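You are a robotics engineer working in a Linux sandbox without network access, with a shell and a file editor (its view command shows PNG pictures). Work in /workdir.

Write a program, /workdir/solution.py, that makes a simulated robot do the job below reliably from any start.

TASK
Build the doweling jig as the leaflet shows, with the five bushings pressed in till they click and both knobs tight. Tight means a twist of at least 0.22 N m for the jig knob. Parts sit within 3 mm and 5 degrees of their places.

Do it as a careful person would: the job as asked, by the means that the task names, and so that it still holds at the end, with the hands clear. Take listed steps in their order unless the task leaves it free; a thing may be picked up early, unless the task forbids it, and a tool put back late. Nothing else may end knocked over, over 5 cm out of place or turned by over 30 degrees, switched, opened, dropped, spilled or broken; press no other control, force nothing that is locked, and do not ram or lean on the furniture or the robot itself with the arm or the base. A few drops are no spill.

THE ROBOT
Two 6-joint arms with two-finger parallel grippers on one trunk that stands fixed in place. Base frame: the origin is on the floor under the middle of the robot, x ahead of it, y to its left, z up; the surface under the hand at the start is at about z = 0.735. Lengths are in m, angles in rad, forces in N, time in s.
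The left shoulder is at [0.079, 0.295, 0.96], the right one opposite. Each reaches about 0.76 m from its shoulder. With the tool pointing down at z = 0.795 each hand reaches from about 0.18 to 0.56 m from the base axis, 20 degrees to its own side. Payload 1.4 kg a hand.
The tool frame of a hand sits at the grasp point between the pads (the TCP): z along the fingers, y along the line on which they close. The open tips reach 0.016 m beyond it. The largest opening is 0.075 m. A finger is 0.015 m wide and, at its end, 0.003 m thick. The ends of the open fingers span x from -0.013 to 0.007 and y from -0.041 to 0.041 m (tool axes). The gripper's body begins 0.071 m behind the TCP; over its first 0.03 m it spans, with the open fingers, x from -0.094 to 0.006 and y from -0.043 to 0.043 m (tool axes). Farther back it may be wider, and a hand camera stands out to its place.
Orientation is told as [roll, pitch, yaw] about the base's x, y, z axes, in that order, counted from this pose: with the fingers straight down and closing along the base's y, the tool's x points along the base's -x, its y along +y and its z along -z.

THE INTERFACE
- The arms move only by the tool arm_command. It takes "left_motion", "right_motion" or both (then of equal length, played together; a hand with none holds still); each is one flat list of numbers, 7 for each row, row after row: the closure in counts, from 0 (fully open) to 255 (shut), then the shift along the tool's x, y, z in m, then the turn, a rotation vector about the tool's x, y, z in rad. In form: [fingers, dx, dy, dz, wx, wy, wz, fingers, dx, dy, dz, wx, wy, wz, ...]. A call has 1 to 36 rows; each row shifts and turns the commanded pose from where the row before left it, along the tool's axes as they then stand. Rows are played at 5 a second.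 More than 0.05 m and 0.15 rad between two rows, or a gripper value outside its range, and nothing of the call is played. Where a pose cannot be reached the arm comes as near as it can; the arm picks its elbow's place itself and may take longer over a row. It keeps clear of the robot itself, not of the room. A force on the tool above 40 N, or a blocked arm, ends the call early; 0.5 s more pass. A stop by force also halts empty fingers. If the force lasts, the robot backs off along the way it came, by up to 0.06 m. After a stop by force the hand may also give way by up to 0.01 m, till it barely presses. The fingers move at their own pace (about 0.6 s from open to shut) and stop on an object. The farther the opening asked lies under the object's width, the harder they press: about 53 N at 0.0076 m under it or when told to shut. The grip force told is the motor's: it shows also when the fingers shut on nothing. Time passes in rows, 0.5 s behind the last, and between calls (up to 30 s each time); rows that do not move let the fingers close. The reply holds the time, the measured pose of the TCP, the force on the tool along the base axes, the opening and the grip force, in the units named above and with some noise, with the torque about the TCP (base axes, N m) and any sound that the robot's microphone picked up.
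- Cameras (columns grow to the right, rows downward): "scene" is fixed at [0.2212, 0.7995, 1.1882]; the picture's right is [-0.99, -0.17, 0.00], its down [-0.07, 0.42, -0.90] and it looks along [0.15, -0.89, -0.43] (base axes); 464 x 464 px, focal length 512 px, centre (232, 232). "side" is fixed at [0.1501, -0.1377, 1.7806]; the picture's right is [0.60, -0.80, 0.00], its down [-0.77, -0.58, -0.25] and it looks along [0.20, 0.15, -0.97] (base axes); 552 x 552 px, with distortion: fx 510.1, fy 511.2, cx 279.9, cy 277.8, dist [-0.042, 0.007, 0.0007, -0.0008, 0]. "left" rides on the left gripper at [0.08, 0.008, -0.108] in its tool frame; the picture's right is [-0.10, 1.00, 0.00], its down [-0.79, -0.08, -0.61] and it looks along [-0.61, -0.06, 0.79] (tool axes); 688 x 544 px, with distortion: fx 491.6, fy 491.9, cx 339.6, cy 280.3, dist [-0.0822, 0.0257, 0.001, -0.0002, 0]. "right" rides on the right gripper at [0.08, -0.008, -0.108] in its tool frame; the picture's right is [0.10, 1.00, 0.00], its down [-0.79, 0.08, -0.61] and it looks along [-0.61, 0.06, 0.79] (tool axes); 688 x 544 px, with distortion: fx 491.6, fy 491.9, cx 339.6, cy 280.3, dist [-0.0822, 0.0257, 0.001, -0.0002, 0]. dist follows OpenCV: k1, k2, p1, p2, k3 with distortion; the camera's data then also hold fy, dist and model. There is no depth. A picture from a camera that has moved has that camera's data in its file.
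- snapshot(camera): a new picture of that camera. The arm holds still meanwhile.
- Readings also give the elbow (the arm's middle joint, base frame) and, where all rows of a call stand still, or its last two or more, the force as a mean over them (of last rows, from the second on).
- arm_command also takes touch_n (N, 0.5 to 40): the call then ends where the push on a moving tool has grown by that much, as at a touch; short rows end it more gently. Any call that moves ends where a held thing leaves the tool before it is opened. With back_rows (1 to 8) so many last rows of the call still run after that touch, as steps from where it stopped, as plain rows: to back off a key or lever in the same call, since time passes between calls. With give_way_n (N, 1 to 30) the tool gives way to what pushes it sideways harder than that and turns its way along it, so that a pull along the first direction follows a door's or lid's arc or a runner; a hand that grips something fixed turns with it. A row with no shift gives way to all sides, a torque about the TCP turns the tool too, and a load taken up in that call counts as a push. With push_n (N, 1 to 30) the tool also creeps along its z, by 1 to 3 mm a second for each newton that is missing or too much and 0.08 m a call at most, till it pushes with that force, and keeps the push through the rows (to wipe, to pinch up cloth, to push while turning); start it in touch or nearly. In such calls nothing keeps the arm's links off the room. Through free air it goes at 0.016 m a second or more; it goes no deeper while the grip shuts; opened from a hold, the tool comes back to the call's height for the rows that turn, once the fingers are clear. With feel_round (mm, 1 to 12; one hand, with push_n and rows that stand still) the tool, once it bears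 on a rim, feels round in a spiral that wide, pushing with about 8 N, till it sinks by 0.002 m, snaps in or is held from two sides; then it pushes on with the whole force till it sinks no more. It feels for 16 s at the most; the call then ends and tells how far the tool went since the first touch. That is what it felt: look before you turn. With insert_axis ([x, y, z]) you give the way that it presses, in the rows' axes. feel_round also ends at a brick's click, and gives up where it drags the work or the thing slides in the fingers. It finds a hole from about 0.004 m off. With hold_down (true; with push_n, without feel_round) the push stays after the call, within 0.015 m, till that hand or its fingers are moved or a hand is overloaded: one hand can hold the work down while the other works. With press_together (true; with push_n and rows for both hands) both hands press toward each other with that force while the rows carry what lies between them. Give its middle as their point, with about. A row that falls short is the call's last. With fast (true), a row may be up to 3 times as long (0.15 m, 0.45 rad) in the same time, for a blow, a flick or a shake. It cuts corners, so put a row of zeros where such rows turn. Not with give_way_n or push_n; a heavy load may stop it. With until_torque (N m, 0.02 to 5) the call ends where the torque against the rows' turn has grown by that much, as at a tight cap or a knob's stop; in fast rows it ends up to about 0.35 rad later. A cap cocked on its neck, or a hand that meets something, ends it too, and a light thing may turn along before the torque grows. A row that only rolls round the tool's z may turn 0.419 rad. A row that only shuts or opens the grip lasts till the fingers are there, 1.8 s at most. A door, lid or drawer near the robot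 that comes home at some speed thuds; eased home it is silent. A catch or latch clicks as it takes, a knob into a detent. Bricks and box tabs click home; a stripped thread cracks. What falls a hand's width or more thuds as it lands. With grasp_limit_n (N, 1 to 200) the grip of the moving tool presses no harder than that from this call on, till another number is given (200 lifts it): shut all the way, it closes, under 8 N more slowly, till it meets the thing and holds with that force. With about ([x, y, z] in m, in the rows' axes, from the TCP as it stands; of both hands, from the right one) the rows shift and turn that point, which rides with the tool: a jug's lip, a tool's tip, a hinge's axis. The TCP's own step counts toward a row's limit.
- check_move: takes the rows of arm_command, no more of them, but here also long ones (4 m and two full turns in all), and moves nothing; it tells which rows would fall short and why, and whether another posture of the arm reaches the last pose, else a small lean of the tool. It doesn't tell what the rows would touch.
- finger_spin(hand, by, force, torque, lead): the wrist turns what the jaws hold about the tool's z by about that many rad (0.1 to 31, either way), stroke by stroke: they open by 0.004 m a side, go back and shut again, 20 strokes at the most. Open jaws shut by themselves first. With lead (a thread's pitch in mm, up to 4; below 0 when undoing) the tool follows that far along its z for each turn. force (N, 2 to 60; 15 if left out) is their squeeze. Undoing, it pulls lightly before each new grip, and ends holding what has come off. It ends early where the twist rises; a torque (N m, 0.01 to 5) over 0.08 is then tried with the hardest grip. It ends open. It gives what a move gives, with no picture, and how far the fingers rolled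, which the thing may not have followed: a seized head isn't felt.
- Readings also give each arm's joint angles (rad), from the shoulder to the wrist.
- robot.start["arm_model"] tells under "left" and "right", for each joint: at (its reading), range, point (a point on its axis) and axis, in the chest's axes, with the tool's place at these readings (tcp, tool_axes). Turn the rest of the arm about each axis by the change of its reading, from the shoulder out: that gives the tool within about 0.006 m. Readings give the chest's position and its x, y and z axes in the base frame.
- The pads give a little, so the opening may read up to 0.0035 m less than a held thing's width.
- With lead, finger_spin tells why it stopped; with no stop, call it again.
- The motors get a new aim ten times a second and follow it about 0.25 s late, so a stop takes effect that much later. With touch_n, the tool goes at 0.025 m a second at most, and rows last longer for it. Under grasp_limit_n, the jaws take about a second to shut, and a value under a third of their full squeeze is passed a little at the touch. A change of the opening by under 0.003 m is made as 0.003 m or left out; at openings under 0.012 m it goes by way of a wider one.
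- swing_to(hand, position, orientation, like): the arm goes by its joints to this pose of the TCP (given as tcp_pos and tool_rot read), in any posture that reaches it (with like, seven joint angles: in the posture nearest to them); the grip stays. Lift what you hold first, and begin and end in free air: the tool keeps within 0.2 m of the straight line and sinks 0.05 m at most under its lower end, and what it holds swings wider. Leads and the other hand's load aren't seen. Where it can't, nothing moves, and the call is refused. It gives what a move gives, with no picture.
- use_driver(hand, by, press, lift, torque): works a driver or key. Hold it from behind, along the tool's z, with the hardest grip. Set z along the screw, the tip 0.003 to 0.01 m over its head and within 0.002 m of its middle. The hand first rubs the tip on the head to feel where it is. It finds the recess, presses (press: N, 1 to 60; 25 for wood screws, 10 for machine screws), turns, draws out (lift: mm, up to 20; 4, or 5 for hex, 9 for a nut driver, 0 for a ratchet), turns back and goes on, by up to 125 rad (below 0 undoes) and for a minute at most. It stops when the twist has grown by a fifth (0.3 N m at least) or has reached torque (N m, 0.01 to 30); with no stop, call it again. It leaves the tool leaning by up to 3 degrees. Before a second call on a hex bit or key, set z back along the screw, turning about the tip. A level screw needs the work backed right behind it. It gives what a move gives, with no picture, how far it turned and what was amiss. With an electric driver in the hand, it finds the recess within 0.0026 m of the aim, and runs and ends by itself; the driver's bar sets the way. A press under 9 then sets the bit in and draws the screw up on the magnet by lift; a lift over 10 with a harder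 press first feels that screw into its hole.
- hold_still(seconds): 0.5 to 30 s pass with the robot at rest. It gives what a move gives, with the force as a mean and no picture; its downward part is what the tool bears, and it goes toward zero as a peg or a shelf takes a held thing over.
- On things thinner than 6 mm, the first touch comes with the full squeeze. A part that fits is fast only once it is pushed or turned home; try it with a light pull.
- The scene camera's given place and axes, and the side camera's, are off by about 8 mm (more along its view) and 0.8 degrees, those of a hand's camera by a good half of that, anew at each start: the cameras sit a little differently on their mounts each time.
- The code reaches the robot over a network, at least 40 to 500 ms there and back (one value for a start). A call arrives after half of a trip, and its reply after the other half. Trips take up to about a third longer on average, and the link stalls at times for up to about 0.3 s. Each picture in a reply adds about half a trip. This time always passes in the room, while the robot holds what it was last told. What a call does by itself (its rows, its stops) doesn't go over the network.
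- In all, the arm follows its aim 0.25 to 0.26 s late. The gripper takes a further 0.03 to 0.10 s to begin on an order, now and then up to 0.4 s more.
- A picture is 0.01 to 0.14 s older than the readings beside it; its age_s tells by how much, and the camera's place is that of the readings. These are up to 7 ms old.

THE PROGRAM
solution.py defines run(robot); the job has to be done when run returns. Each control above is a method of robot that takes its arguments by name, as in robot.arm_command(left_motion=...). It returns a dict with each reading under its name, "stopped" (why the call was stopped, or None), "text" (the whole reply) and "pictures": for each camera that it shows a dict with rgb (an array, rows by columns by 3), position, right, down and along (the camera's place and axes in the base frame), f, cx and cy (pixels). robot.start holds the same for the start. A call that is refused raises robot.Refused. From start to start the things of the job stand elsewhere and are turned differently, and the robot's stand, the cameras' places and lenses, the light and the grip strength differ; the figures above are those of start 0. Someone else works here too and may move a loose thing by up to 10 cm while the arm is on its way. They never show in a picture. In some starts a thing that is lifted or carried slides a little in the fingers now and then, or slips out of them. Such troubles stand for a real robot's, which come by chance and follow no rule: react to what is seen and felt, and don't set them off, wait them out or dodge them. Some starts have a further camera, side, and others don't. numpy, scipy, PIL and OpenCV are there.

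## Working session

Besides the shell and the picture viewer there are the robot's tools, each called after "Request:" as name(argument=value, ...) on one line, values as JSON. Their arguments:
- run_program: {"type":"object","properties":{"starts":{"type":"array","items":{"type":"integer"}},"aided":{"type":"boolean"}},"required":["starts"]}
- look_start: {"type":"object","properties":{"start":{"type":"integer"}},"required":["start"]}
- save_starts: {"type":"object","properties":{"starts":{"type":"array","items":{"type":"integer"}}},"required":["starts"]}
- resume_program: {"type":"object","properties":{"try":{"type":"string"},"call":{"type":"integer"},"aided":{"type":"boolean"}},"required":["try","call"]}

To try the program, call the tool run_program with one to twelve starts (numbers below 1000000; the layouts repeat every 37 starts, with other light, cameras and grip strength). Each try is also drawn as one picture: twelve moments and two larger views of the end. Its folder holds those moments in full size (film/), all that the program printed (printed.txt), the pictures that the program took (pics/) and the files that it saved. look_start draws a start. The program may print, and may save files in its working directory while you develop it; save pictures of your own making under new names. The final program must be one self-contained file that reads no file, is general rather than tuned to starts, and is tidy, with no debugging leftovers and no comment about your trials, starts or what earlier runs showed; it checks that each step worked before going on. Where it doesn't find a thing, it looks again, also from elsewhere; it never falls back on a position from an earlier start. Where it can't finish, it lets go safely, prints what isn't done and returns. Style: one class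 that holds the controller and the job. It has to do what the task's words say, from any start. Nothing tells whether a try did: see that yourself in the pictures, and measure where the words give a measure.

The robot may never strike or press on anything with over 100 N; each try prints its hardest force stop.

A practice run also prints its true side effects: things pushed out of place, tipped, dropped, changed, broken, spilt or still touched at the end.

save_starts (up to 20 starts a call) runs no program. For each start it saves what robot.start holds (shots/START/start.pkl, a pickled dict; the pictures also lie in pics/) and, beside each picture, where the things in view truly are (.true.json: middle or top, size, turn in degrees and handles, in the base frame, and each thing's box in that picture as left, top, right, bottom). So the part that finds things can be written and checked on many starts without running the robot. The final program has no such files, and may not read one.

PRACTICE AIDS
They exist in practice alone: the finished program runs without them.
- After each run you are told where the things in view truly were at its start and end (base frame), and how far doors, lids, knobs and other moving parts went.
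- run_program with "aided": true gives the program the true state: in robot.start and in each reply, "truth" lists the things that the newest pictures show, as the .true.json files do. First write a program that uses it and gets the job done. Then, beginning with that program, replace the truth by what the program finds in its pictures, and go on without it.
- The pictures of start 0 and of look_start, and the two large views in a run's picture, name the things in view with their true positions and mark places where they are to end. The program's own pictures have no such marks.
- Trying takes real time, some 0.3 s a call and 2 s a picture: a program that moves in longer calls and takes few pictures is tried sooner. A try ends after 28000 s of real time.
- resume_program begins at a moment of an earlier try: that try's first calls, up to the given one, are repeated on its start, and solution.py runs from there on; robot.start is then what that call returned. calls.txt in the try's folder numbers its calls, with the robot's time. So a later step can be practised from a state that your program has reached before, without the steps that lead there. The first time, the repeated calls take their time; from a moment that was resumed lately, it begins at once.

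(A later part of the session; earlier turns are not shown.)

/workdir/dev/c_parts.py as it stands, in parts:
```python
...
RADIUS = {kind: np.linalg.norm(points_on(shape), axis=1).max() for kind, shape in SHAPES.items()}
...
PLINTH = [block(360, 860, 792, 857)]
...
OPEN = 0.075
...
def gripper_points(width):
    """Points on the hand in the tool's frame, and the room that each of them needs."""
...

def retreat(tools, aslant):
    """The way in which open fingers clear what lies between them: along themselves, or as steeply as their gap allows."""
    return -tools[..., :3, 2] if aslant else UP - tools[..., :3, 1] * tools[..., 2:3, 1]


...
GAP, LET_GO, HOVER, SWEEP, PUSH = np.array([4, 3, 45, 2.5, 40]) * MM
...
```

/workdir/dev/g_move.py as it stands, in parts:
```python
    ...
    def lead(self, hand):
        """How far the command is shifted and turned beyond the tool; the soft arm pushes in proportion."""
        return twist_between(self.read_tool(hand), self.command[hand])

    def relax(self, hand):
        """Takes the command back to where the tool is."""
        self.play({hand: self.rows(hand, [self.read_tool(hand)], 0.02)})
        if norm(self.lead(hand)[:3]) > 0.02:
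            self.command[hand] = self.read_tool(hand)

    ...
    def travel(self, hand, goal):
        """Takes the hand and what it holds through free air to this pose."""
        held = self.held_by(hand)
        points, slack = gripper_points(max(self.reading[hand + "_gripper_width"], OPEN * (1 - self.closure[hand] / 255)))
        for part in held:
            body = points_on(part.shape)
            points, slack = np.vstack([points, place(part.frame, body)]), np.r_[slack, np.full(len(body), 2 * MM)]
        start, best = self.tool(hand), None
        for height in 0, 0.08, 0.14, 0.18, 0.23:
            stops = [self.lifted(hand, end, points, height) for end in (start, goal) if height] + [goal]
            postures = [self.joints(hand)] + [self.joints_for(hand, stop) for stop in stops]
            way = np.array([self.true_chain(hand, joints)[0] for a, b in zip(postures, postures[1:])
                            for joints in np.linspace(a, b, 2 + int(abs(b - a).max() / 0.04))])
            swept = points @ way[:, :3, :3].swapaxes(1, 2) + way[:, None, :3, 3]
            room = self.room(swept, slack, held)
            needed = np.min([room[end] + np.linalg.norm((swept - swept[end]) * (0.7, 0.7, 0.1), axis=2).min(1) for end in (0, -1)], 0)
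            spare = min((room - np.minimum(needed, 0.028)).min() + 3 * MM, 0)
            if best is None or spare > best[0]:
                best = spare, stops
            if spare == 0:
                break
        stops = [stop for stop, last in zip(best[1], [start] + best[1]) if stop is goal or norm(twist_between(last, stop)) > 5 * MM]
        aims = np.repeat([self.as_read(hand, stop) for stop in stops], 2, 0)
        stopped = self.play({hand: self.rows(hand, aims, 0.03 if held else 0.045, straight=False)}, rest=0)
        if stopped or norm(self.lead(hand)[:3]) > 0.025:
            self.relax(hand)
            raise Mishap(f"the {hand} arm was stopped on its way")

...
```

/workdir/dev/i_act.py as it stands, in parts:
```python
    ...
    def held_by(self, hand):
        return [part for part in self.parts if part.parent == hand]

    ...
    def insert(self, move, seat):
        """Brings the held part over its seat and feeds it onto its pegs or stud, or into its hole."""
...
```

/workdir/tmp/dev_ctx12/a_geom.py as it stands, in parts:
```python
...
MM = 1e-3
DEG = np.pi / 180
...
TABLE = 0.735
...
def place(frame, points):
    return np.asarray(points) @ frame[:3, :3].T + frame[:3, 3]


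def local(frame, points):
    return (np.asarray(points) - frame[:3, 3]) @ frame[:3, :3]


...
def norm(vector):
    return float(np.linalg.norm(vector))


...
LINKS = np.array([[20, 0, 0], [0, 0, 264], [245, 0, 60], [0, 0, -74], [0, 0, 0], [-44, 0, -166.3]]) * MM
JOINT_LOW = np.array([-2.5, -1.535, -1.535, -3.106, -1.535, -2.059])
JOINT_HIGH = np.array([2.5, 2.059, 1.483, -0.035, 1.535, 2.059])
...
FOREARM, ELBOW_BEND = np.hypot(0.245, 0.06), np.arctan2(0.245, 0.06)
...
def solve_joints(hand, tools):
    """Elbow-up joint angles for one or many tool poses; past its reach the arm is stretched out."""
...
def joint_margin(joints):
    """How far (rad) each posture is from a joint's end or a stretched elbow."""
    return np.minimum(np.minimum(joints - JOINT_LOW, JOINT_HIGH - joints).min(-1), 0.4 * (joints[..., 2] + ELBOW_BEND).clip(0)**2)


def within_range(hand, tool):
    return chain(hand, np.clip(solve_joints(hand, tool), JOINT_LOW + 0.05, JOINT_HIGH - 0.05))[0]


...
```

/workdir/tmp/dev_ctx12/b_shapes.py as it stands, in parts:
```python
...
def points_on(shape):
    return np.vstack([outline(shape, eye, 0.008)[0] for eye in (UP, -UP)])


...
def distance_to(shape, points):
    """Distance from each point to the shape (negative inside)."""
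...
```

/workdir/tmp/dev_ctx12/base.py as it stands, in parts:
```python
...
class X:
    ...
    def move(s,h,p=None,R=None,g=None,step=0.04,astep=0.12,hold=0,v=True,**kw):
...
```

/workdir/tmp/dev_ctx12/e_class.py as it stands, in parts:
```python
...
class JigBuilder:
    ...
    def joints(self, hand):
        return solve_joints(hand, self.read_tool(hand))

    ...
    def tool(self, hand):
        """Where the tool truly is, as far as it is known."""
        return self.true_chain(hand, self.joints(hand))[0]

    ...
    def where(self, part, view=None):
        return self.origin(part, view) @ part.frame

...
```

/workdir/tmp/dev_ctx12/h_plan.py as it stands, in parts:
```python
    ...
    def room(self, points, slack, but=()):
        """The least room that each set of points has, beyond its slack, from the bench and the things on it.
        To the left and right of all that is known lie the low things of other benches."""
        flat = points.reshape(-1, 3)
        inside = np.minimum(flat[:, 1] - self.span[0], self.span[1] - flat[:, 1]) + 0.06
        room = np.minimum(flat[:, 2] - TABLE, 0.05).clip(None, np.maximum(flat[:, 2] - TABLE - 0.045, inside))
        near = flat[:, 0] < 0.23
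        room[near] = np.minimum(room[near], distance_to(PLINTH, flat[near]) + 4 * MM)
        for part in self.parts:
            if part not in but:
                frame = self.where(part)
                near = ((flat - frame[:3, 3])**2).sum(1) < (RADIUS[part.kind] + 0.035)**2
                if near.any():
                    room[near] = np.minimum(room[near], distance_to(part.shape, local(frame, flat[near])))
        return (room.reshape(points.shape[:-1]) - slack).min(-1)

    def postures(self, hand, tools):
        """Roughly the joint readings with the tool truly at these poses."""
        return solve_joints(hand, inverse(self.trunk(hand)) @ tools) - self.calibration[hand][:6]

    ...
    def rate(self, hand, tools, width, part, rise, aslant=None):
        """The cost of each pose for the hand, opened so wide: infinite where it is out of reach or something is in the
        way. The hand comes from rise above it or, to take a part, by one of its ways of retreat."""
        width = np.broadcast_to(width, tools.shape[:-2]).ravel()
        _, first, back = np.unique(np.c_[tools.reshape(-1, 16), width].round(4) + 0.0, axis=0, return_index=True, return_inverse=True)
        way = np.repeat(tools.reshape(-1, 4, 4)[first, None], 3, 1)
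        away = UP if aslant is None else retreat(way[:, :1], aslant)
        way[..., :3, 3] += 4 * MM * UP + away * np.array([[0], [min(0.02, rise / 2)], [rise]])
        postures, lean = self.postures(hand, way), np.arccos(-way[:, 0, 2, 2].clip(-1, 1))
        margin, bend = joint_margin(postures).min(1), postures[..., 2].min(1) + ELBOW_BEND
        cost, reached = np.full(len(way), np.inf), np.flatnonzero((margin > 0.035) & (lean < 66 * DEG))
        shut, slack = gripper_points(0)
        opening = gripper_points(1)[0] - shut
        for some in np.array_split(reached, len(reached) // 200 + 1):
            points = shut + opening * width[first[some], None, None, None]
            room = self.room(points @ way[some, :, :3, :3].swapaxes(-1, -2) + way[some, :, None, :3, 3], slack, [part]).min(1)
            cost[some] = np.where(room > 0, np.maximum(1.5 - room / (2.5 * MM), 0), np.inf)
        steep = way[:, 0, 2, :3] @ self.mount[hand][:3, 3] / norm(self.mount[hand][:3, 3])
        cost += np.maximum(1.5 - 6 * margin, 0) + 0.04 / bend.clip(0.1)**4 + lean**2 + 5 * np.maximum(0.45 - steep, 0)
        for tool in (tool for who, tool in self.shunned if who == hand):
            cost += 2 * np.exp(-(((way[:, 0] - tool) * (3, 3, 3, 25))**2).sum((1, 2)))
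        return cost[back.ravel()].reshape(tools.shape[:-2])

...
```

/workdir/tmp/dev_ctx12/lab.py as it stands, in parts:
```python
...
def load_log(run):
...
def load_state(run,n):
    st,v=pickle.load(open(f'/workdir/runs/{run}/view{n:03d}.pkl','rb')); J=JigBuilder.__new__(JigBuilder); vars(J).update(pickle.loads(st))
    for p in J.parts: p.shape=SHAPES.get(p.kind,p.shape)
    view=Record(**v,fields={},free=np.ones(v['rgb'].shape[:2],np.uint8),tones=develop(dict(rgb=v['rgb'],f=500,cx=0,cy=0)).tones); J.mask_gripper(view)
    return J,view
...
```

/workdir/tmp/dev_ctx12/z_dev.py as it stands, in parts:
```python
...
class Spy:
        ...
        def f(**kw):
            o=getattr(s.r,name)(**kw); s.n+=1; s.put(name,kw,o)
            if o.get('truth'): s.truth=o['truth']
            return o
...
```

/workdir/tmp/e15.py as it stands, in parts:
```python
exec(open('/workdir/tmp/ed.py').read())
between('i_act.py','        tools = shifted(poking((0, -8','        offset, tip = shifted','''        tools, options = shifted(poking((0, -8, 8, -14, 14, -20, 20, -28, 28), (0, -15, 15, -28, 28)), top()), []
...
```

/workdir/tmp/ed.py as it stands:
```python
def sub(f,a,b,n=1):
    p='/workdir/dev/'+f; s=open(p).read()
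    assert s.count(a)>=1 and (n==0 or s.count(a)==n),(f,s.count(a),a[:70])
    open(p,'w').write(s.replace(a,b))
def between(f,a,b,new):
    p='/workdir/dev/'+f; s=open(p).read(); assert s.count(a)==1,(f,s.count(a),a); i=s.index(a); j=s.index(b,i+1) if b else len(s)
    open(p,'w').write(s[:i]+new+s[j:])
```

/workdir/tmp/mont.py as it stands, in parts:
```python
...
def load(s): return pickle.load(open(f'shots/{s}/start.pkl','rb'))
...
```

```bash
cd /workdir; export OMP_NUM_THREADS=1; sed -n 180,230p runs/024_start119/notes.txt | cut -c1-200; python3 - <<'E'
import sys; sys.path.insert(0,'/workdir/dev')
exec(open('/workdir/dev/lab.py').read())
L=load_log('024_start119')
for n,name,kw,o in L:
    if 316<=n<=350 and 'left_joint angles' in o:
        k=[x for x in o if 'joint' in x]
        print(n,name,np.round(o['left_joint angles'],3),len(kw.get('left_motion',[]))//7)
print([k for k in L[320][3]])
import pickle
for c in sorted(glob.glob('/workdir/runs/024_start119/cp*.pkl'))[-1:]:
    st=pickle.load(open(c,'rb')); print(st['calibration']['left'][:6]/DEG)
E
```

```text
[313 542s]   sight medium bushing 0.85 in tool [-1.26 -0.15 -0.24] [-0.17 -0.09 -0.17]
[313 542s]   sight bed 0.91 in tool [-0.   -0.63  1.86] [-0.08 -0.13  0.11]
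[313 542s]   sight stop 0.00 in tool [0. 0. 0.] [0. 0. 0.]
[313 542s]   sight spacer 0.00 in tool [0. 0. 0.] [0. 0. 0.]
[313 542s]   sight spacer 0.00 in tool [0. 0. 0.] [0. 0. 0.]
[313 542s]   sight bar 0.65 in tool [-0.63 -0.74  0.87] [-0.34 -0.09  0.08]
[316 545s]   sight medium bushing 0.93 in tool [-1.25 -0.14 -0.24] [-0.12  0.02 -0.12]
[316 545s]   sight bed 0.93 in tool [-0.05  0.31 -0.6 ] [-0.06  0.1  -0.02]
[316 545s]   sight stop 0.00 in tool [0. 0. 0.] [0. 0. 0.]
[316 545s]   sight spacer 0.00 in tool [0. 0. 0.] [0. 0. 0.]
[316 545s]   sight spacer 0.00 in tool [0. 0. 0.] [0. 0. 0.]
[316 545s]   sight bar 0.76 in tool [-0.17 -0.54  0.52] [-0.27 -0.16  0.03]
[322 553s]   ! arm_command None ['left hand out of reach, approached as far as the arm can: row 1 (row 1: joint 6 at its end (1 is at the shoulder); short by 0.004 m and 0.017 rad)']
[323 554s]   ! arm_command None ['left hand out of reach, approached as far as the arm can: row 1 (row 1: joint 6 at its end (1 is at the shoulder); short by 0.008 m and 0.105 rad)']
[324 555s]   ! arm_command None ['left hand out of reach, approached as far as the arm can: row 1 (row 1: joint 6 at its end (1 is at the shoulder); short by 0.011 m and 0.105 rad)']
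[325 556s]   ! arm_command None ['left hand out of reach, approached as far as the arm can: row 1 (row 1: joint 6 at its end (1 is at the shoulder); short by 0.011 m and 0.105 rad)']
[326 557s]   ! arm_command None ['left hand out of reach, approached as far as the arm can: row 1 (row 1: joint 6 at its end (1 is at the shoulder); short by 0.014 m and 0.105 rad)']
[327 558s]   ! arm_command None ['left hand out of reach, approached as far as the arm can: row 1 (row 1: joint 6 at its end (1 is at the shoulder); short by 0.011 m and 0.087 rad)']
[328 559s]   ! arm_command None ['left hand out of reach, approached as far as the arm can: row 1 (row 1: joint 6 at its end (1 is at the shoulder); short by 0.012 m and 0.105 rad)']
[328 559s]   feed 7 calls from [-1.03 -0.59 18.97] [-0.32  0.08  0.55] to [-1.93 -5.24 28.01] [-0.6, 1.2, -1.0] TRUE [0.477, -0.111, 0.852] y-171.0 t1
[328 559s]    track medium bushing bias [0. 0.] 19.0 19.1 S(-1.8,-1.7)20.6 S(-1.5,-2.3)21.7 S(-1.7,-3.6)26.3 S(-2.0,-5.3)28.3 S(-1.9,-5.3)28.0
[331 562s]   ! arm_command None ['left hand out of reach, approached as far as the arm can: row 1 (row 1: joint 6 at its end (1 is at the shoulder); short by 0.005 m and 0.017 rad)']
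[332 562s]   sight medium bushing 0.81 in tool [-1.24 -0.1  -0.3 ] [-0.12 -0.07 -0.12]
[332 562s]   sight bed 0.92 in tool [ 0.    0.44 -0.33] [ 0.11  0.08 -0.03]
[332 562s]   sight stop 0.00 in tool [0. 0. 0.] [0. 0. 0.]
[332 562s]   sight spacer 0.00 in tool [0. 0. 0.] [0. 0. 0.]
[332 562s]   sight spacer 0.00 in tool [0. 0. 0.] [0. 0. 0.]
[332 562s]   sight bar 0.78 in tool [-0.05 -0.61  0.41] [-0.26 -0.15 -0.01]
[334 566s]   ! arm_command None ['left hand out of reach, approached as far as the arm can: row 1 (row 1: joint 6 at its end (1 is at the shoulder); short by 0.005 m and 0.017 rad)']
[336 568s]   ! arm_command None ['left hand out of reach, approached as far as the arm can: row 1 (row 1: joint 6 at its end (1 is at the shoulder); short by 0.005 m and 0.017 rad)']
[338 569s]   sight medium bushing 0.93 in tool [-1.21 -0.11 -0.31] [-0.06 -0.   -0.06]
[338 569s]   sight bed 0.91 in tool [0.69 0.22 0.42] [ 0.25  0.16 -0.16]
[338 569s]   sight stop 0.97 in tool [ 0.02 -0.05 -0.01] [-0.02 -0.   -0.01]
[338 569s]   sight spacer 0.00 in tool [0. 0. 0.] [0. 0. 0.]
[338 569s]   sight spacer 0.00 in tool [0. 0. 0.] [0. 0. 0.]
[338 569s]   sight bar 0.75 in tool [-0.19 -0.31  0.65] [-0.09 -0.15  0.02]
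[339 571s]   ! arm_command None ['left hand out of reach, approached as far as the arm can: row 1 (row 1: joint 6 at its end (1 is at the shoulder); short by 0.005 m and 0.017 rad)']
[341 574s]   ! arm_command None ['left hand out of reach, approached as far as the arm can: row 1 (row 1: joint 6 at its end (1 is at the shoulder); short by 0.004 m and 0.017 rad)']
[343 576s]   ! arm_command None ['left hand out of reach, approached as far as the arm can: row 1 (row 1: joint 6 at its end (1 is at the shoulder); short by 0.004 m and 0.017 rad)']
[344 577s]   ! arm_command None ['left hand out of reach, approached as far as the arm can: row 1 (row 1: joint 6 at its end (1 is at the shoulder); short by 0.004 m and 0.017 rad)']
[346 581s]   feed 4 calls from [-0.54 -0.44 19.88] [-0.09  0.18  0.55] to [0.05 0.13 5.5 ] [-0.9, -0.3, 1.2] TRUE [0.478, -0.106, 0.83] y-170.0 t1
[346 581s]    track medium bushing bias [0. 0.] 19.9 18.7 S(-1.3,2.3)6.3 5.5
[349 583s]   sight bed 0.90 in tool [-1.41  1.38 -1.23] [0.06 0.03 0.01]
[349 583s]   sight stop 0.00 in tool [0. 0. 0.] [0. 0. 0.]
[349 583s]   sight spacer 0.00 in tool [0. 0. 0.] [0. 0. 0.]
[349 583s]   sight spacer 0.00 in tool [0. 0. 0.] [0. 0. 0.]
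[349 583s]   sight bar 0.76 in tool [-0.14 -0.37  1.36] [ 0.11 -0.33 -0.02]
[349 583s]   sight medium bushing 0.94 in tool [ 0.2  -0.71  0.17] [-0.03 -0.01 -0.02]
[352 595s] MISHAP the left arm was stopped on its way
[355 602s]   sight bed 0.94 in tool [-0.42  0.43 -0.31] [-0.07  0.02 -0.29]
[355 602s]   sight stop 0.55 in tool [0. 0. 0.] [0. 0. 0.]
317 arm_command [ 1.03  0.97  0.    1.22  0.56  2.28 -1.98] 2
318 arm_command [ 1.03  0.97  0.    1.22  0.56  2.28 -1.98] 2
319 arm_command [ 1.03  0.97  0.    1.22  0.57  2.28 -1.98] 2
320 arm_command [ 1.03  0.97  0.    1.22  0.57  2.28 -1.98] 2
321 arm_command [ 1.03  0.97  0.    1.21  0.57  2.28 -1.98] 2
322 arm_command [ 1.03  0.97  0.    1.22  0.57  2.28 -1.98] 2
323 arm_command [ 1.03  0.97  0.    1.22  0.57  2.28 -1.98] 2
324 arm_command [ 1.03  0.97  0.    1.21  0.58  2.28 -1.98] 11
325 arm_command [ 1.03  0.97  0.    1.21  0.58  2.28 -1.98] 11
326 arm_command [ 1.03  0.97  0.    1.19  0.6   2.28 -1.98] 11
327 arm_command [ 1.04  0.97  0.    1.18  0.6   2.28 -1.98] 11
328 arm_command [ 1.04  0.97  0.    1.18  0.6   2.28 -1.98] 11
329 arm_command [ 1.04  0.97  0.    1.18  0.6   2.28 -1.98] 2
330 arm_command [ 1.04  0.97  0.    1.18  0.61  2.28 -1.98] 2
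331 arm_command [ 1.03  0.97  0.    1.18  0.61  2.28 -1.98] 2
333 arm_command [ 1.03  0.97  0.    1.19  0.6   2.28 -1.98] 2
334 arm_command [ 1.03  0.97  0.    1.19  0.6   2.28 -1.98] 2
335 arm_command [ 1.03  0.97  0.    1.21  0.58  2.28 -1.98] 2
336 arm_command [ 1.03  0.97  0.    1.21  0.58  2.28 -1.98] 2
337 arm_command [ 1.03  0.97  0.    1.23  0.56  2.28 -1.98] 2
339 arm_command [ 1.03  0.97  0.    1.23  0.56  2.29 -1.98] 2
340 arm_command [ 1.03  0.98  0.    1.21  0.57  2.29 -1.98] 2
341 arm_command [ 1.03  0.98  0.    1.21  0.57  2.29 -1.98] 2
342 arm_command [ 1.03  0.98  0.    1.2   0.58  2.28 -1.98] 2
343 arm_command [ 1.03  0.98  0.    1.2   0.58  2.28 -1.98] 2
344 arm_command [ 1.03  0.98  0.    1.2   0.58  2.28 -1.98] 2
345 arm_command [ 1.03  0.99  0.    1.22  0.56  2.27 -1.98] 11
346 arm_command [ 1.03  1.    0.    1.22  0.53  2.29 -1.98] 2
347 arm_command [ 1.03  1.01  0.    1.21  0.55  2.29 -1.98] 2
348 arm_command [ 1.03  1.01  0.    1.19  0.56  2.29 -1.98] 2
350 arm_command [ 1.03  0.98  0.    1.14  0.66  2.29 -1.98] 3
['stopped', 'text', 't', 'left_tcp_pos', 'left_tool_rot', 'left_force', 'left_torque', 'left_gripper_width', 'left_grasp_force', 'left_joint angles', 'left_elbow', 'right_tcp_pos', 'right_tool_rot', 'right_force', 'right_torque', 'right_gripper_width', 'right_grasp_force', 'right_joint angles', 'right_elbow', "left joints allow a turn about the tool's z of", 'chest position', 'chest axes', 'truth', 'pictures']
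[ 0.89 -0.37  0.7   0.9  -0.07 -5.49]
```

```bash
cd /workdir; export OMP_NUM_THREADS=1; cp -r dev tmp/dev_ctx13; grep -n "gripper_points\|joint_margin\|self.room(" dev/[a-m]_*.py | cut -c1-170; grep -n "def distance_to" -A22 dev/b_shapes.py; cat tmp/t13.py; cat tmp/cmp.py; grep -n "leant\|MISHAP" runs/024_start143/notes.txt | head -8 | cut -c1-250;  grep -n "leant\|MISHAP" runs/024_start140/notes.txt runs/024_start116/notes.txt runs/024_start125/notes.txt | cut -c1-250
```

```text
dev/a_geom.py:132:def joint_margin(joints):
dev/c_parts.py:71:def gripper_points(width):
dev/g_move.py:97:        points, slack = gripper_points(max(self.reading[hand + "_gripper_width"], OPEN * (1 - self.closure[hand] / 255)))
dev/g_move.py:108:            room = self.room(swept, slack, held)
dev/h_plan.py:25:        return joint_margin(self.postures(hand, tools))
dev/h_plan.py:36:        margin, bend = joint_margin(postures).min(1), postures[..., 2].min(1) + ELBOW_BEND
dev/h_plan.py:38:        shut, slack = gripper_points(0)
dev/h_plan.py:39:        opening = gripper_points(1)[0] - shut
dev/h_plan.py:42:            room = self.room(points @ way[some, :, :3, :3].swapaxes(-1, -2) + way[some, :, None, :3, 3], slack, [part]).min(1)
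dev/h_plan.py:52:        points, slack = gripper_points(move.width + 2 * LET_GO)
dev/h_plan.py:53:        room = self.room(np.array([place(tool, points) for tool in tools]), slack, [move.part])
dev/h_plan.py:111:            if self.room(np.array([body + share * PUSH * way for share in (0.5, 1)]), MM, [part]).min() > 0:
dev/h_plan.py:136:                frames = frames[self.room(np.array([place(frame, body) + 0.012 * UP for frame in frames]), 8 * MM, [part]) > 0]
dev/i_act.py:289:            if joint_margin(self.loaded(hand, tools[index], top(), -38 * UP)) > 0.02:
110:def distance_to(shape, points):
111-    """Distance from each point to the shape (negative inside)."""
112-    best = np.full(len(points), np.inf)
113-    for solid in shape:
114-        if solid.kind == "block":
115-            gap = np.maximum(solid.low - points, points - solid.high)
116-        elif solid.kind == "drum":
117-            gap = np.c_[np.hypot(*(points[:, :2] - solid.at).T) - solid.radius - solid.lobes,
118-                        np.maximum(solid.bottom - points[:, 2], points[:, 2] - solid.top)]
119-        else:
120-            continue
121-        best = np.minimum(best, np.linalg.norm(np.maximum(gap, 0), axis=1) + np.minimum(gap.max(1), 0))
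122-    return best
123-
124-
exec(open('/workdir/dev/lab.py').read())
for s in map(int,sys.argv[1:]):
    J=truth_scene(s); out=[]; t0=time.time()
    for S in seats():
        goals=J.bed.frame@S.frames; lift=0.006*('bushing' in S.kind)+0.008*(S.kind=='knob'); goals[:,2,3]+=lift
        c=[p for p in J.parts if p.kind==S.kind and p.parent is None]
        if not c: out.append(S.kind[:3]+':none'); continue
        for k in range(3):
            m=J.plan(c,goals,S.entry+0.012-lift)
            if np.isfinite(m.cost) and m.stage is not None: m.part.frame=m.stage; out.append(f'[{m.hand[0]}{m.cost:.1f}>')
            else: break
        p=m.part if np.isfinite(m.cost) else c[0]
        if not np.isfinite(m.cost): out.append(f'**{S.kind}{p.frame[:2,3]} take:'+''.join(h[0] for h in HANDS if np.isfinite(J.taking_costs(h,p,rest_of(p).grip,p.frame[None])).any()))
        else: out.append(f"{m.hand[0]}{m.cost:.1f}"+f"({np.arccos(-m.hold[2,2])/DEG*np.sign(-m.hold[2,0]):.0f})"*(S.kind in HEADS))
        p.parent=J.bed; p.frame=S.frames[0]
    print(s,' '.join(out),f'{time.time()-t0:.0f}s',flush=True)
import re,sys
A=[l for l in open(sys.argv[1])]; B=[l for l in open(sys.argv[2])]
def seats(l):
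    out=[];cur=[]
    l=re.sub(r'\*\*[a-z ]+\[.*?\] take:\w*','**',l)
    for w in l.split()[1:-1]:
        cur.append(w)
        if not w.endswith('>'): out.append(' '.join(cur)); cur=[]
    return out
def c(w):
    m=re.search(r'[lr](\d+\.\d)',w); return float(m[1]) if m and '**' not in w else 99
for a,b in zip(A,B):
    d=[f'{i}: {x} => {y}' for i,(x,y) in enumerate(zip(seats(a),seats(b))) if abs(c(x)-c(y))>0.9]
    if d: print(a.split()[0],' | '.join(d))
149:[257 407s]   ! arm_command None ['the left forearm leant on something, up to 14 N']
150:[258 408s]   ! arm_command None ['the left forearm leant on something, up to 7 N']
152:[258 408s] MISHAP something is in the way of the left hand
154:[262 415s]   ! arm_command None ['the left forearm leant on something, up to 11 N']
155:[263 416s]   ! arm_command None ['the left forearm leant on something, up to 7 N']
157:[263 416s] MISHAP something is in the way of the left hand
159:[266 422s]   ! arm_command None ['the left forearm leant on something, up to 4 N']
160:[267 423s]   ! arm_command None ['the left forearm leant on something, up to 15 N']
runs/024_start140/notes.txt:344:[466 769s]   ! arm_command None ['the right forearm leant on something, up to 4 N']
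runs/024_start140/notes.txt:345:[467 770s]   ! arm_command None ['the right forearm leant on something, up to 4 N']
runs/024_start140/notes.txt:347:[468 771s] MISHAP something is in the way of the right hand
runs/024_start116/notes.txt:125:[230 410s] MISHAP the small bushing is not where it was
runs/024_start116/notes.txt:276:[396 712s] MISHAP the large bushing would not go to its place
runs/024_start116/notes.txt:568:[780 1437s] MISHAP the knob slipped out
runs/024_start125/notes.txt:21:[22 57s] MISHAP the stop is not where it was
runs/024_start125/notes.txt:136:[243 399s] MISHAP the small bushing slipped out
```

```bash
cd /workdir; export OMP_NUM_THREADS=1; cat > tmp/e16.py <<'E'
exec(open('/workdir/tmp/ed.py').read())
# D: true joint limits
between('a_geom.py','def joint_margin(joints):','def within_range','''def joint_margin(joints, errors=0.0):
    """How far (rad) each posture is from a stretched elbow or a joint's end, as it reads or with these errors."""
    ends = np.minimum(joints + np.minimum(errors, 0) - JOINT_LOW, JOINT_HIGH - joints - np.maximum(errors, 0))
    return np.minimum(ends.min(-1), 0.4 * (joints[..., 2] + ELBOW_BEND).clip(0)**2)


''')
sub('h_plan.py','return joint_margin(self.postures(hand, tools))','return joint_margin(self.postures(hand, tools), self.calibration[hand][:6])')
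sub('g_move.py','''        if norm(self.lead(hand)[:3]) > 0.02:
            self.command''','''        if norm(self.lead(hand)[:3]) > 0.013:
            self.command''')
# B: wrist motor
sub('c_parts.py','''def retreat(tools, aslant):''','''def hand_at(hand, tools, width):
    """Points on the hand at these poses, opened so wide, and the room that each of them needs.
    The last ones lie along the motor that stands out sideways from the wrist."""
    (shut, slack), turn = gripper_points(0), solve_joints(hand, tools)[..., 5, None, None]
    points = shut + (gripper_points(1)[0] - shut) * np.broadcast_to(width, tools.shape[:-2])[..., None, None]
    motor = LINKS[5] - np.array([[45], [65], [82]]) * MM * np.concatenate([np.cos(turn), np.sin(turn), 0 * turn], -1)
    points = np.concatenate([points, motor], -2) @ tools[..., :3, :3].swapaxes(-1, -2) + tools[..., None, :3, 3]
    return points, np.r_[slack, np.full(3, 38 * MM)]


def retreat(tools, aslant):''')
between('h_plan.py','        flat = points.reshape(-1, 3)','    def postures','''        flat, slack = points.reshape(-1, 3), np.broadcast_to(slack, points.shape[:-1]).ravel()
        inside = np.minimum(flat[:, 1] - self.span[0], self.span[1] - flat[:, 1]) + 0.06
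        room = np.minimum(flat[:, 2] - TABLE, np.maximum(flat[:, 2] - TABLE - 0.045, inside))
        near = flat[:, 0] < 0.22 + slack
        room[near] = np.minimum(room[near], distance_to(PLINTH, flat[near]) + 4 * MM)
        for part in self.parts:
            if part not in but:
                frame = self.where(part)
                near = ((flat - frame[:3, 3])**2).sum(1) < (RADIUS[part.kind] + 0.03 + slack)**2
                if near.any():
                    room[near] = np.minimum(room[near], distance_to(part.shape, local(frame, flat[near])))
        return (room - slack).reshape(points.shape[:-1]).min(-1).clip(None, 0.04)

''')
sub('h_plan.py','''        postures, lean = self.postures(hand, way), np.arccos(-way[:, 0, 2, 2].clip(-1, 1))
        margin, bend = joint_margin(postures).min(1), postures[..., 2].min(1) + ELBOW_BEND
''','''        postures, lean = self.postures(hand, way), np.arccos(-way[:, 0, 2, 2].clip(-1, 1))
        margin, bend = joint_margin(postures, self.calibration[hand][:6]).min(1), postures[..., 2].min(1) + ELBOW_BEND
''')
sub('h_plan.py','''        shut, slack = gripper_points(0)
        opening = gripper_points(1)[0] - shut
        for some in np.array_split(reached, len(reached) // 200 + 1):
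            points = shut + opening * width[first[some], None, None, None]
            room = self.room(points @ way[some, :, :3, :3].swapaxes(-1, -2) + way[some, :, None, :3, 3], slack, [part]).min(1)
''','''        for some in np.array_split(reached, len(reached) // 200 + 1):
            room = self.room(*hand_at(hand, way[some], width[first[some], None]), [part]).min(1)
''')
sub('h_plan.py','''        points, slack = gripper_points(move.width + 2 * LET_GO)
        room = self.room(np.array([place(tool, points) for tool in tools]), slack, [move.part])
''','''        room = self.room(*hand_at(move.hand, np.array(tools), move.width + 2 * LET_GO), [move.part])
''')
sub('g_move.py','''        held = self.held_by(hand)
        points, slack = gripper_points(max(self.reading[hand + "_gripper_width"], OPEN * (1 - self.closure[hand] / 255)))
        for part in held:
            body = points_on(part.shape)
            points, slack = np.vstack([points, place(part.frame, body)]), np.r_[slack, np.full(len(body), 2 * MM)]
        start, best = self.tool(hand), None
''','''        held, width = self.held_by(hand), max(self.reading[hand + "_gripper_width"], OPEN * (1 - self.closure[hand] / 255))
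        load = np.vstack([np.zeros((0, 3))] + [place(part.frame, points_on(part.shape)) for part in held])
        points, start, best = np.vstack([gripper_points(width)[0], load]), self.tool(hand), None
''')
sub('g_move.py','''            swept = points @ way[:, :3, :3].swapaxes(1, 2) + way[:, None, :3, 3]
            room = self.room(swept, slack, held)
''','''            swept, slack = hand_at(hand, way, width)
            swept = np.hstack([swept, [place(tool, load) for tool in way]])
            room = self.room(swept, np.r_[slack, np.full(len(load), 2 * MM)], held)
''')
E
python3 tmp/e16.py; python3 - <<'E'
exec(open('/workdir/dev/lab.py').read())
for run,hand,calls in (('024_start143','left',range(254,268)),('024_start140','right',range(462,470))):
    L={n:o for n,name,kw,o in load_log(run)}
    v=sorted(int(f[-7:-4]) for f in glob.glob(f'/workdir/runs/{run}/view*.pkl')); n0=max(k for k in v if k<=calls[0]+2)
    J,view=load_state(run,n0)
    for n in calls:
        if 'left_tcp_pos' not in L[n]: continue
        J.reading=L[n]; t=J.tool(hand); p,s=hand_at(hand,t[None],0.04)
        print(run,n0,n,'hand %.1f'%(1000*J.room(p[:,:-3],s[:-3],[q for q in J.parts if norm(J.where(q)[:3,3]-t[:3,3])<0.06])[0]),'motor %.1f'%(1000*J.room(p[:,-3:],s[-3:])[0]),'leant' in L[n]['text'], J.joints(hand)/DEG)
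E
```

```text
024_start143 247 254 hand 3.0 motor 40.0 False [-47.49  38.09  -6.35 -32.14  -1.21 -90.3 ]
024_start143 247 255 hand 30.0 motor 40.0 False [-47.45  36.21  -9.56 -27.04  -0.52 -90.23]
024_start143 247 256 hand 18.7 motor -11.6 False [-33.41  47.19   9.91 -20.67 -10.76  10.86]
024_start143 247 257 hand 6.8 motor -12.7 True [-33.23  49.49   7.93 -22.53 -11.06  10.93]
024_start143 247 258 hand 6.8 motor -10.9 True [-33.09  49.34   7.87 -22.61 -11.03  11.09]
024_start143 247 259 hand 7.2 motor -10.5 False [-33.    49.21   8.1  -23.   -11.03  11.06]
024_start143 247 260 hand 23.3 motor 8.4 False [-32.94  44.98   8.2  -18.46 -11.03  11.05]
024_start143 247 261 hand 16.8 motor -11.0 False [-33.35  47.71   9.28 -20.38 -11.05  11.01]
024_start143 247 262 hand 8.8 motor -12.4 True [-33.18  48.89   8.76 -23.07 -11.14  10.94]
024_start143 247 263 hand 9.2 motor -10.8 True [-33.02  48.68   8.83 -23.2  -11.04  10.98]
024_start143 247 264 hand 9.8 motor -10.2 False [-32.89  48.59   8.97 -23.37 -11.01  10.98]
024_start143 247 265 hand 26.2 motor 7.5 False [-33.02  44.37   9.13 -18.84 -11.05  10.94]
024_start143 247 266 hand 17.8 motor -11.2 True [-33.28  47.54   9.53 -20.41 -11.06  10.86]
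024_start143 247 267 hand 8.1 motor -12.5 True [-33.16  49.12   8.48 -22.89 -11.14  10.81]
024_start140 461 462 hand 19.7 motor 40.0 False [  34.65   32.73   -4.18  -29.62   -0.79 -101.05]
024_start140 461 463 hand 6.9 motor 3.7 False [ 37.37  39.85  18.92 -32.42  11.26 -19.07]
024_start140 461 464 hand 8.2 motor -10.2 False [ 37.29  42.13  20.49 -35.64  11.94 -19.16]
024_start140 461 466 hand 7.7 motor -10.7 True [ 37.24  41.99  21.21 -37.41  12.   -19.22]
024_start140 461 467 hand 8.7 motor -10.6 True [ 37.45  41.81  21.7  -38.17  12.05 -19.13]
024_start140 461 468 hand 8.2 motor -9.6 False [ 37.68  41.76  21.61 -38.64  12.02 -19.33]
024_start140 461 469 hand 8.9 motor -10.1 False [ 37.68  41.77  21.92 -38.86  12.06 -19.31]
```

```bash
cd /workdir; grep -n "  press\|  ! \|MISHAP" runs/024_start114/notes.txt | head -40 | cut -c1-260; cat runs/02[234]*/notes.txt | grep "  ! " | grep -v "arm_command None" | sed 's/.*! //; s/[0-9.]\+/N/g' | cut -c1-200 | sort | uniq -c | sort -rn | head
```

```text
164:[338 602s]   press 8 [-1.0, -0.5, 6.3] [-1.37 -0.86 -3.17] lean 28
165:[339 604s]   ! arm_command stopped in row 5 (right hand): the arm was blocked (hand on something outside); the commanded pose is now the measured one ['stopped in row 5 (right hand): the arm was blocked (hand on something outside); the commanded pose is no
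166:[339 604s]   press 16 [0.4, -0.4, 0.6] [2.89 0.07 0.67] lean 28
174:[343 609s] MISHAP the small bushing did not click
181:[350 621s]   press 8 [0.8, 0.8, 6.4] [-2.38 -1.46 -3.38] lean 28
182:[351 623s]   ! arm_command stopped in row 5 (right hand): the arm was blocked (hand on something outside); the commanded pose is now the measured one ['stopped in row 5 (right hand): the arm was blocked (hand on something outside); the commanded pose is no
183:[351 623s]   press 16 [-0.4, 1.0, 0.9] [1.74 3.21 1.18] lean 28
191:[355 628s] MISHAP the small bushing did not click
199:[361 639s]   press 8 [1.9, 1.3, 8.4] [-1.81 -0.93 -3.27] lean 35
200:[362 641s]   ! arm_command stopped in row 5 (right hand): the arm was blocked (hand on something outside); the commanded pose is now the measured one ['stopped in row 5 (right hand): the arm was blocked (hand on something outside); the commanded pose is no
201:[362 641s]   press 16 [0.1, 0.0, 0.0] [2.51 2.44 0.91] lean 35
209:[366 646s] MISHAP the small bushing did not click
216:[373 658s]   press 8 [1.7, 1.0, 8.6] [-1.67 -0.75 -3.28] lean 35
217:[374 660s]   ! arm_command stopped in row 5 (right hand): the arm was blocked (hand on something outside); the commanded pose is now the measured one ['stopped in row 5 (right hand): the arm was blocked (hand on something outside); the commanded pose is no
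218:[374 660s]   press 16 [-0.8, -0.9, 0.9] [3.44 0.87 0.77] lean 35
226:[378 664s] MISHAP the small bushing did not click
233:[386 683s]   press 8 [0.2, -0.6, 8.3] [-1.79 -1.01 -3.77] lean 29
234:[387 685s]   ! arm_command stopped in row 5 (left hand): the arm was blocked (hand on something outside); the commanded pose is now the measured one ['stopped in row 5 (left hand): the arm was blocked (hand on something outside); the commanded pose is now 
235:[387 685s]   press 16 [-0.9, 0.4, 0.8] [ 3.05 -2.22  1.82] lean 29
243:[392 696s] MISHAP the small bushing did not click
250:[400 713s]   press 8 [2.4, -2.7, 8.6] [-3.91 -2.33 -4.45] lean 29
251:[401 715s]   ! arm_command stopped in row 5 (left hand): the arm was blocked (hand on something outside); the commanded pose is now the measured one ['stopped in row 5 (left hand): the arm was blocked (hand on something outside); the commanded pose is now 
252:[401 715s]   press 16 [-0.5, 0.6, -0.5] [ 0.33 -5.11  0.83] lean 29
260:[405 721s] MISHAP the small bushing did not click
267:[413 738s]   press 8 [1.1, 0.5, 6.3] [-3.59 -0.18 -3.99] lean 32
268:[414 740s]   ! arm_command stopped in row 5 (right hand): the arm was blocked (hand on something outside); the commanded pose is now the measured one ['stopped in row 5 (right hand): the arm was blocked (hand on something outside); the commanded pose is no
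269:[414 740s]   press 16 [-0.3, -0.4, 0.0] [0.74 3.02 1.48] lean 32
277:[419 750s] MISHAP the small bushing did not click
284:[425 760s]   press 8 [1.0, -0.6, 8.4] [-2.93 -0.2  -5.18] lean 34
285:[426 762s]   ! arm_command stopped in row 5 (left hand): the arm was blocked (hand on something outside); the commanded pose is now the measured one ['stopped in row 5 (left hand): the arm was blocked (hand on something outside); the commanded pose is now 
286:[426 762s]   press 16 [-0.1, 0.2, 0.6] [ 3.03 -2.28  0.9 ] lean 34
294:[430 768s] MISHAP the small bushing did not click
301:[440 787s] MISHAP something is in the way of the right hand
308:[446 794s] MISHAP something is in the way of the right hand
315:[453 802s] MISHAP something is in the way of the right hand
     37 arm_command stopped in row N (right hand): the torque grew by the amount asked; the commanded pose is now the measured one ['stopped in row N (right hand): the torque grew by the amount asked; the com
      6 arm_command stopped in row N (left hand): the torque grew by the amount asked; the commanded pose is now the measured one ['stopped in row N (left hand): the torque grew by the amount asked; the comma
      5 arm_command stopped in row N (right hand): the arm was blocked (hand on something outside); the commanded pose is now the measured one ['stopped in row N (right hand): the arm was blocked (hand on som
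      5 arm_command stopped in row N (left hand): the force on the tool passed its limit at N N (the readings are from after the stop); the commanded pose is now the measured one ['stopped in row N (left hand
      4 arm_command stopped in row N (right hand): the held thing left the tool; the commanded pose is now the measured one ['stopped in row N (right hand): the held thing left the tool; the commanded pose is
      3 arm_command stopped in row N (right hand): the held thing left the tool; the commanded pose is now the measured one ['heard: thud', 'stopped in row N (right hand): the held thing left the tool; the co
      3 arm_command stopped in row N (left hand): the force on the tool passed its limit at N N (the readings are from after the stop); the commanded pose is now the measured one ['left hand out of reach, app
      3 arm_command stopped in row N (left hand): the arm was blocked (hand on something outside); the commanded pose is now the measured one ['stopped in row N (left hand): the arm was blocked (hand on somet
      2 arm_command stopped in row N (left hand): the arm was blocked; the commanded pose is now the measured one ['the left forearm leant on something, up to N N', 'stopped in row N (left hand): the arm was 
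      1 arm_command stopped in row N (left hand): the held thing left the tool; the commanded pose is now the measured one ['stopped in row N (left hand): the held thing left the tool; the commanded pose is n
```

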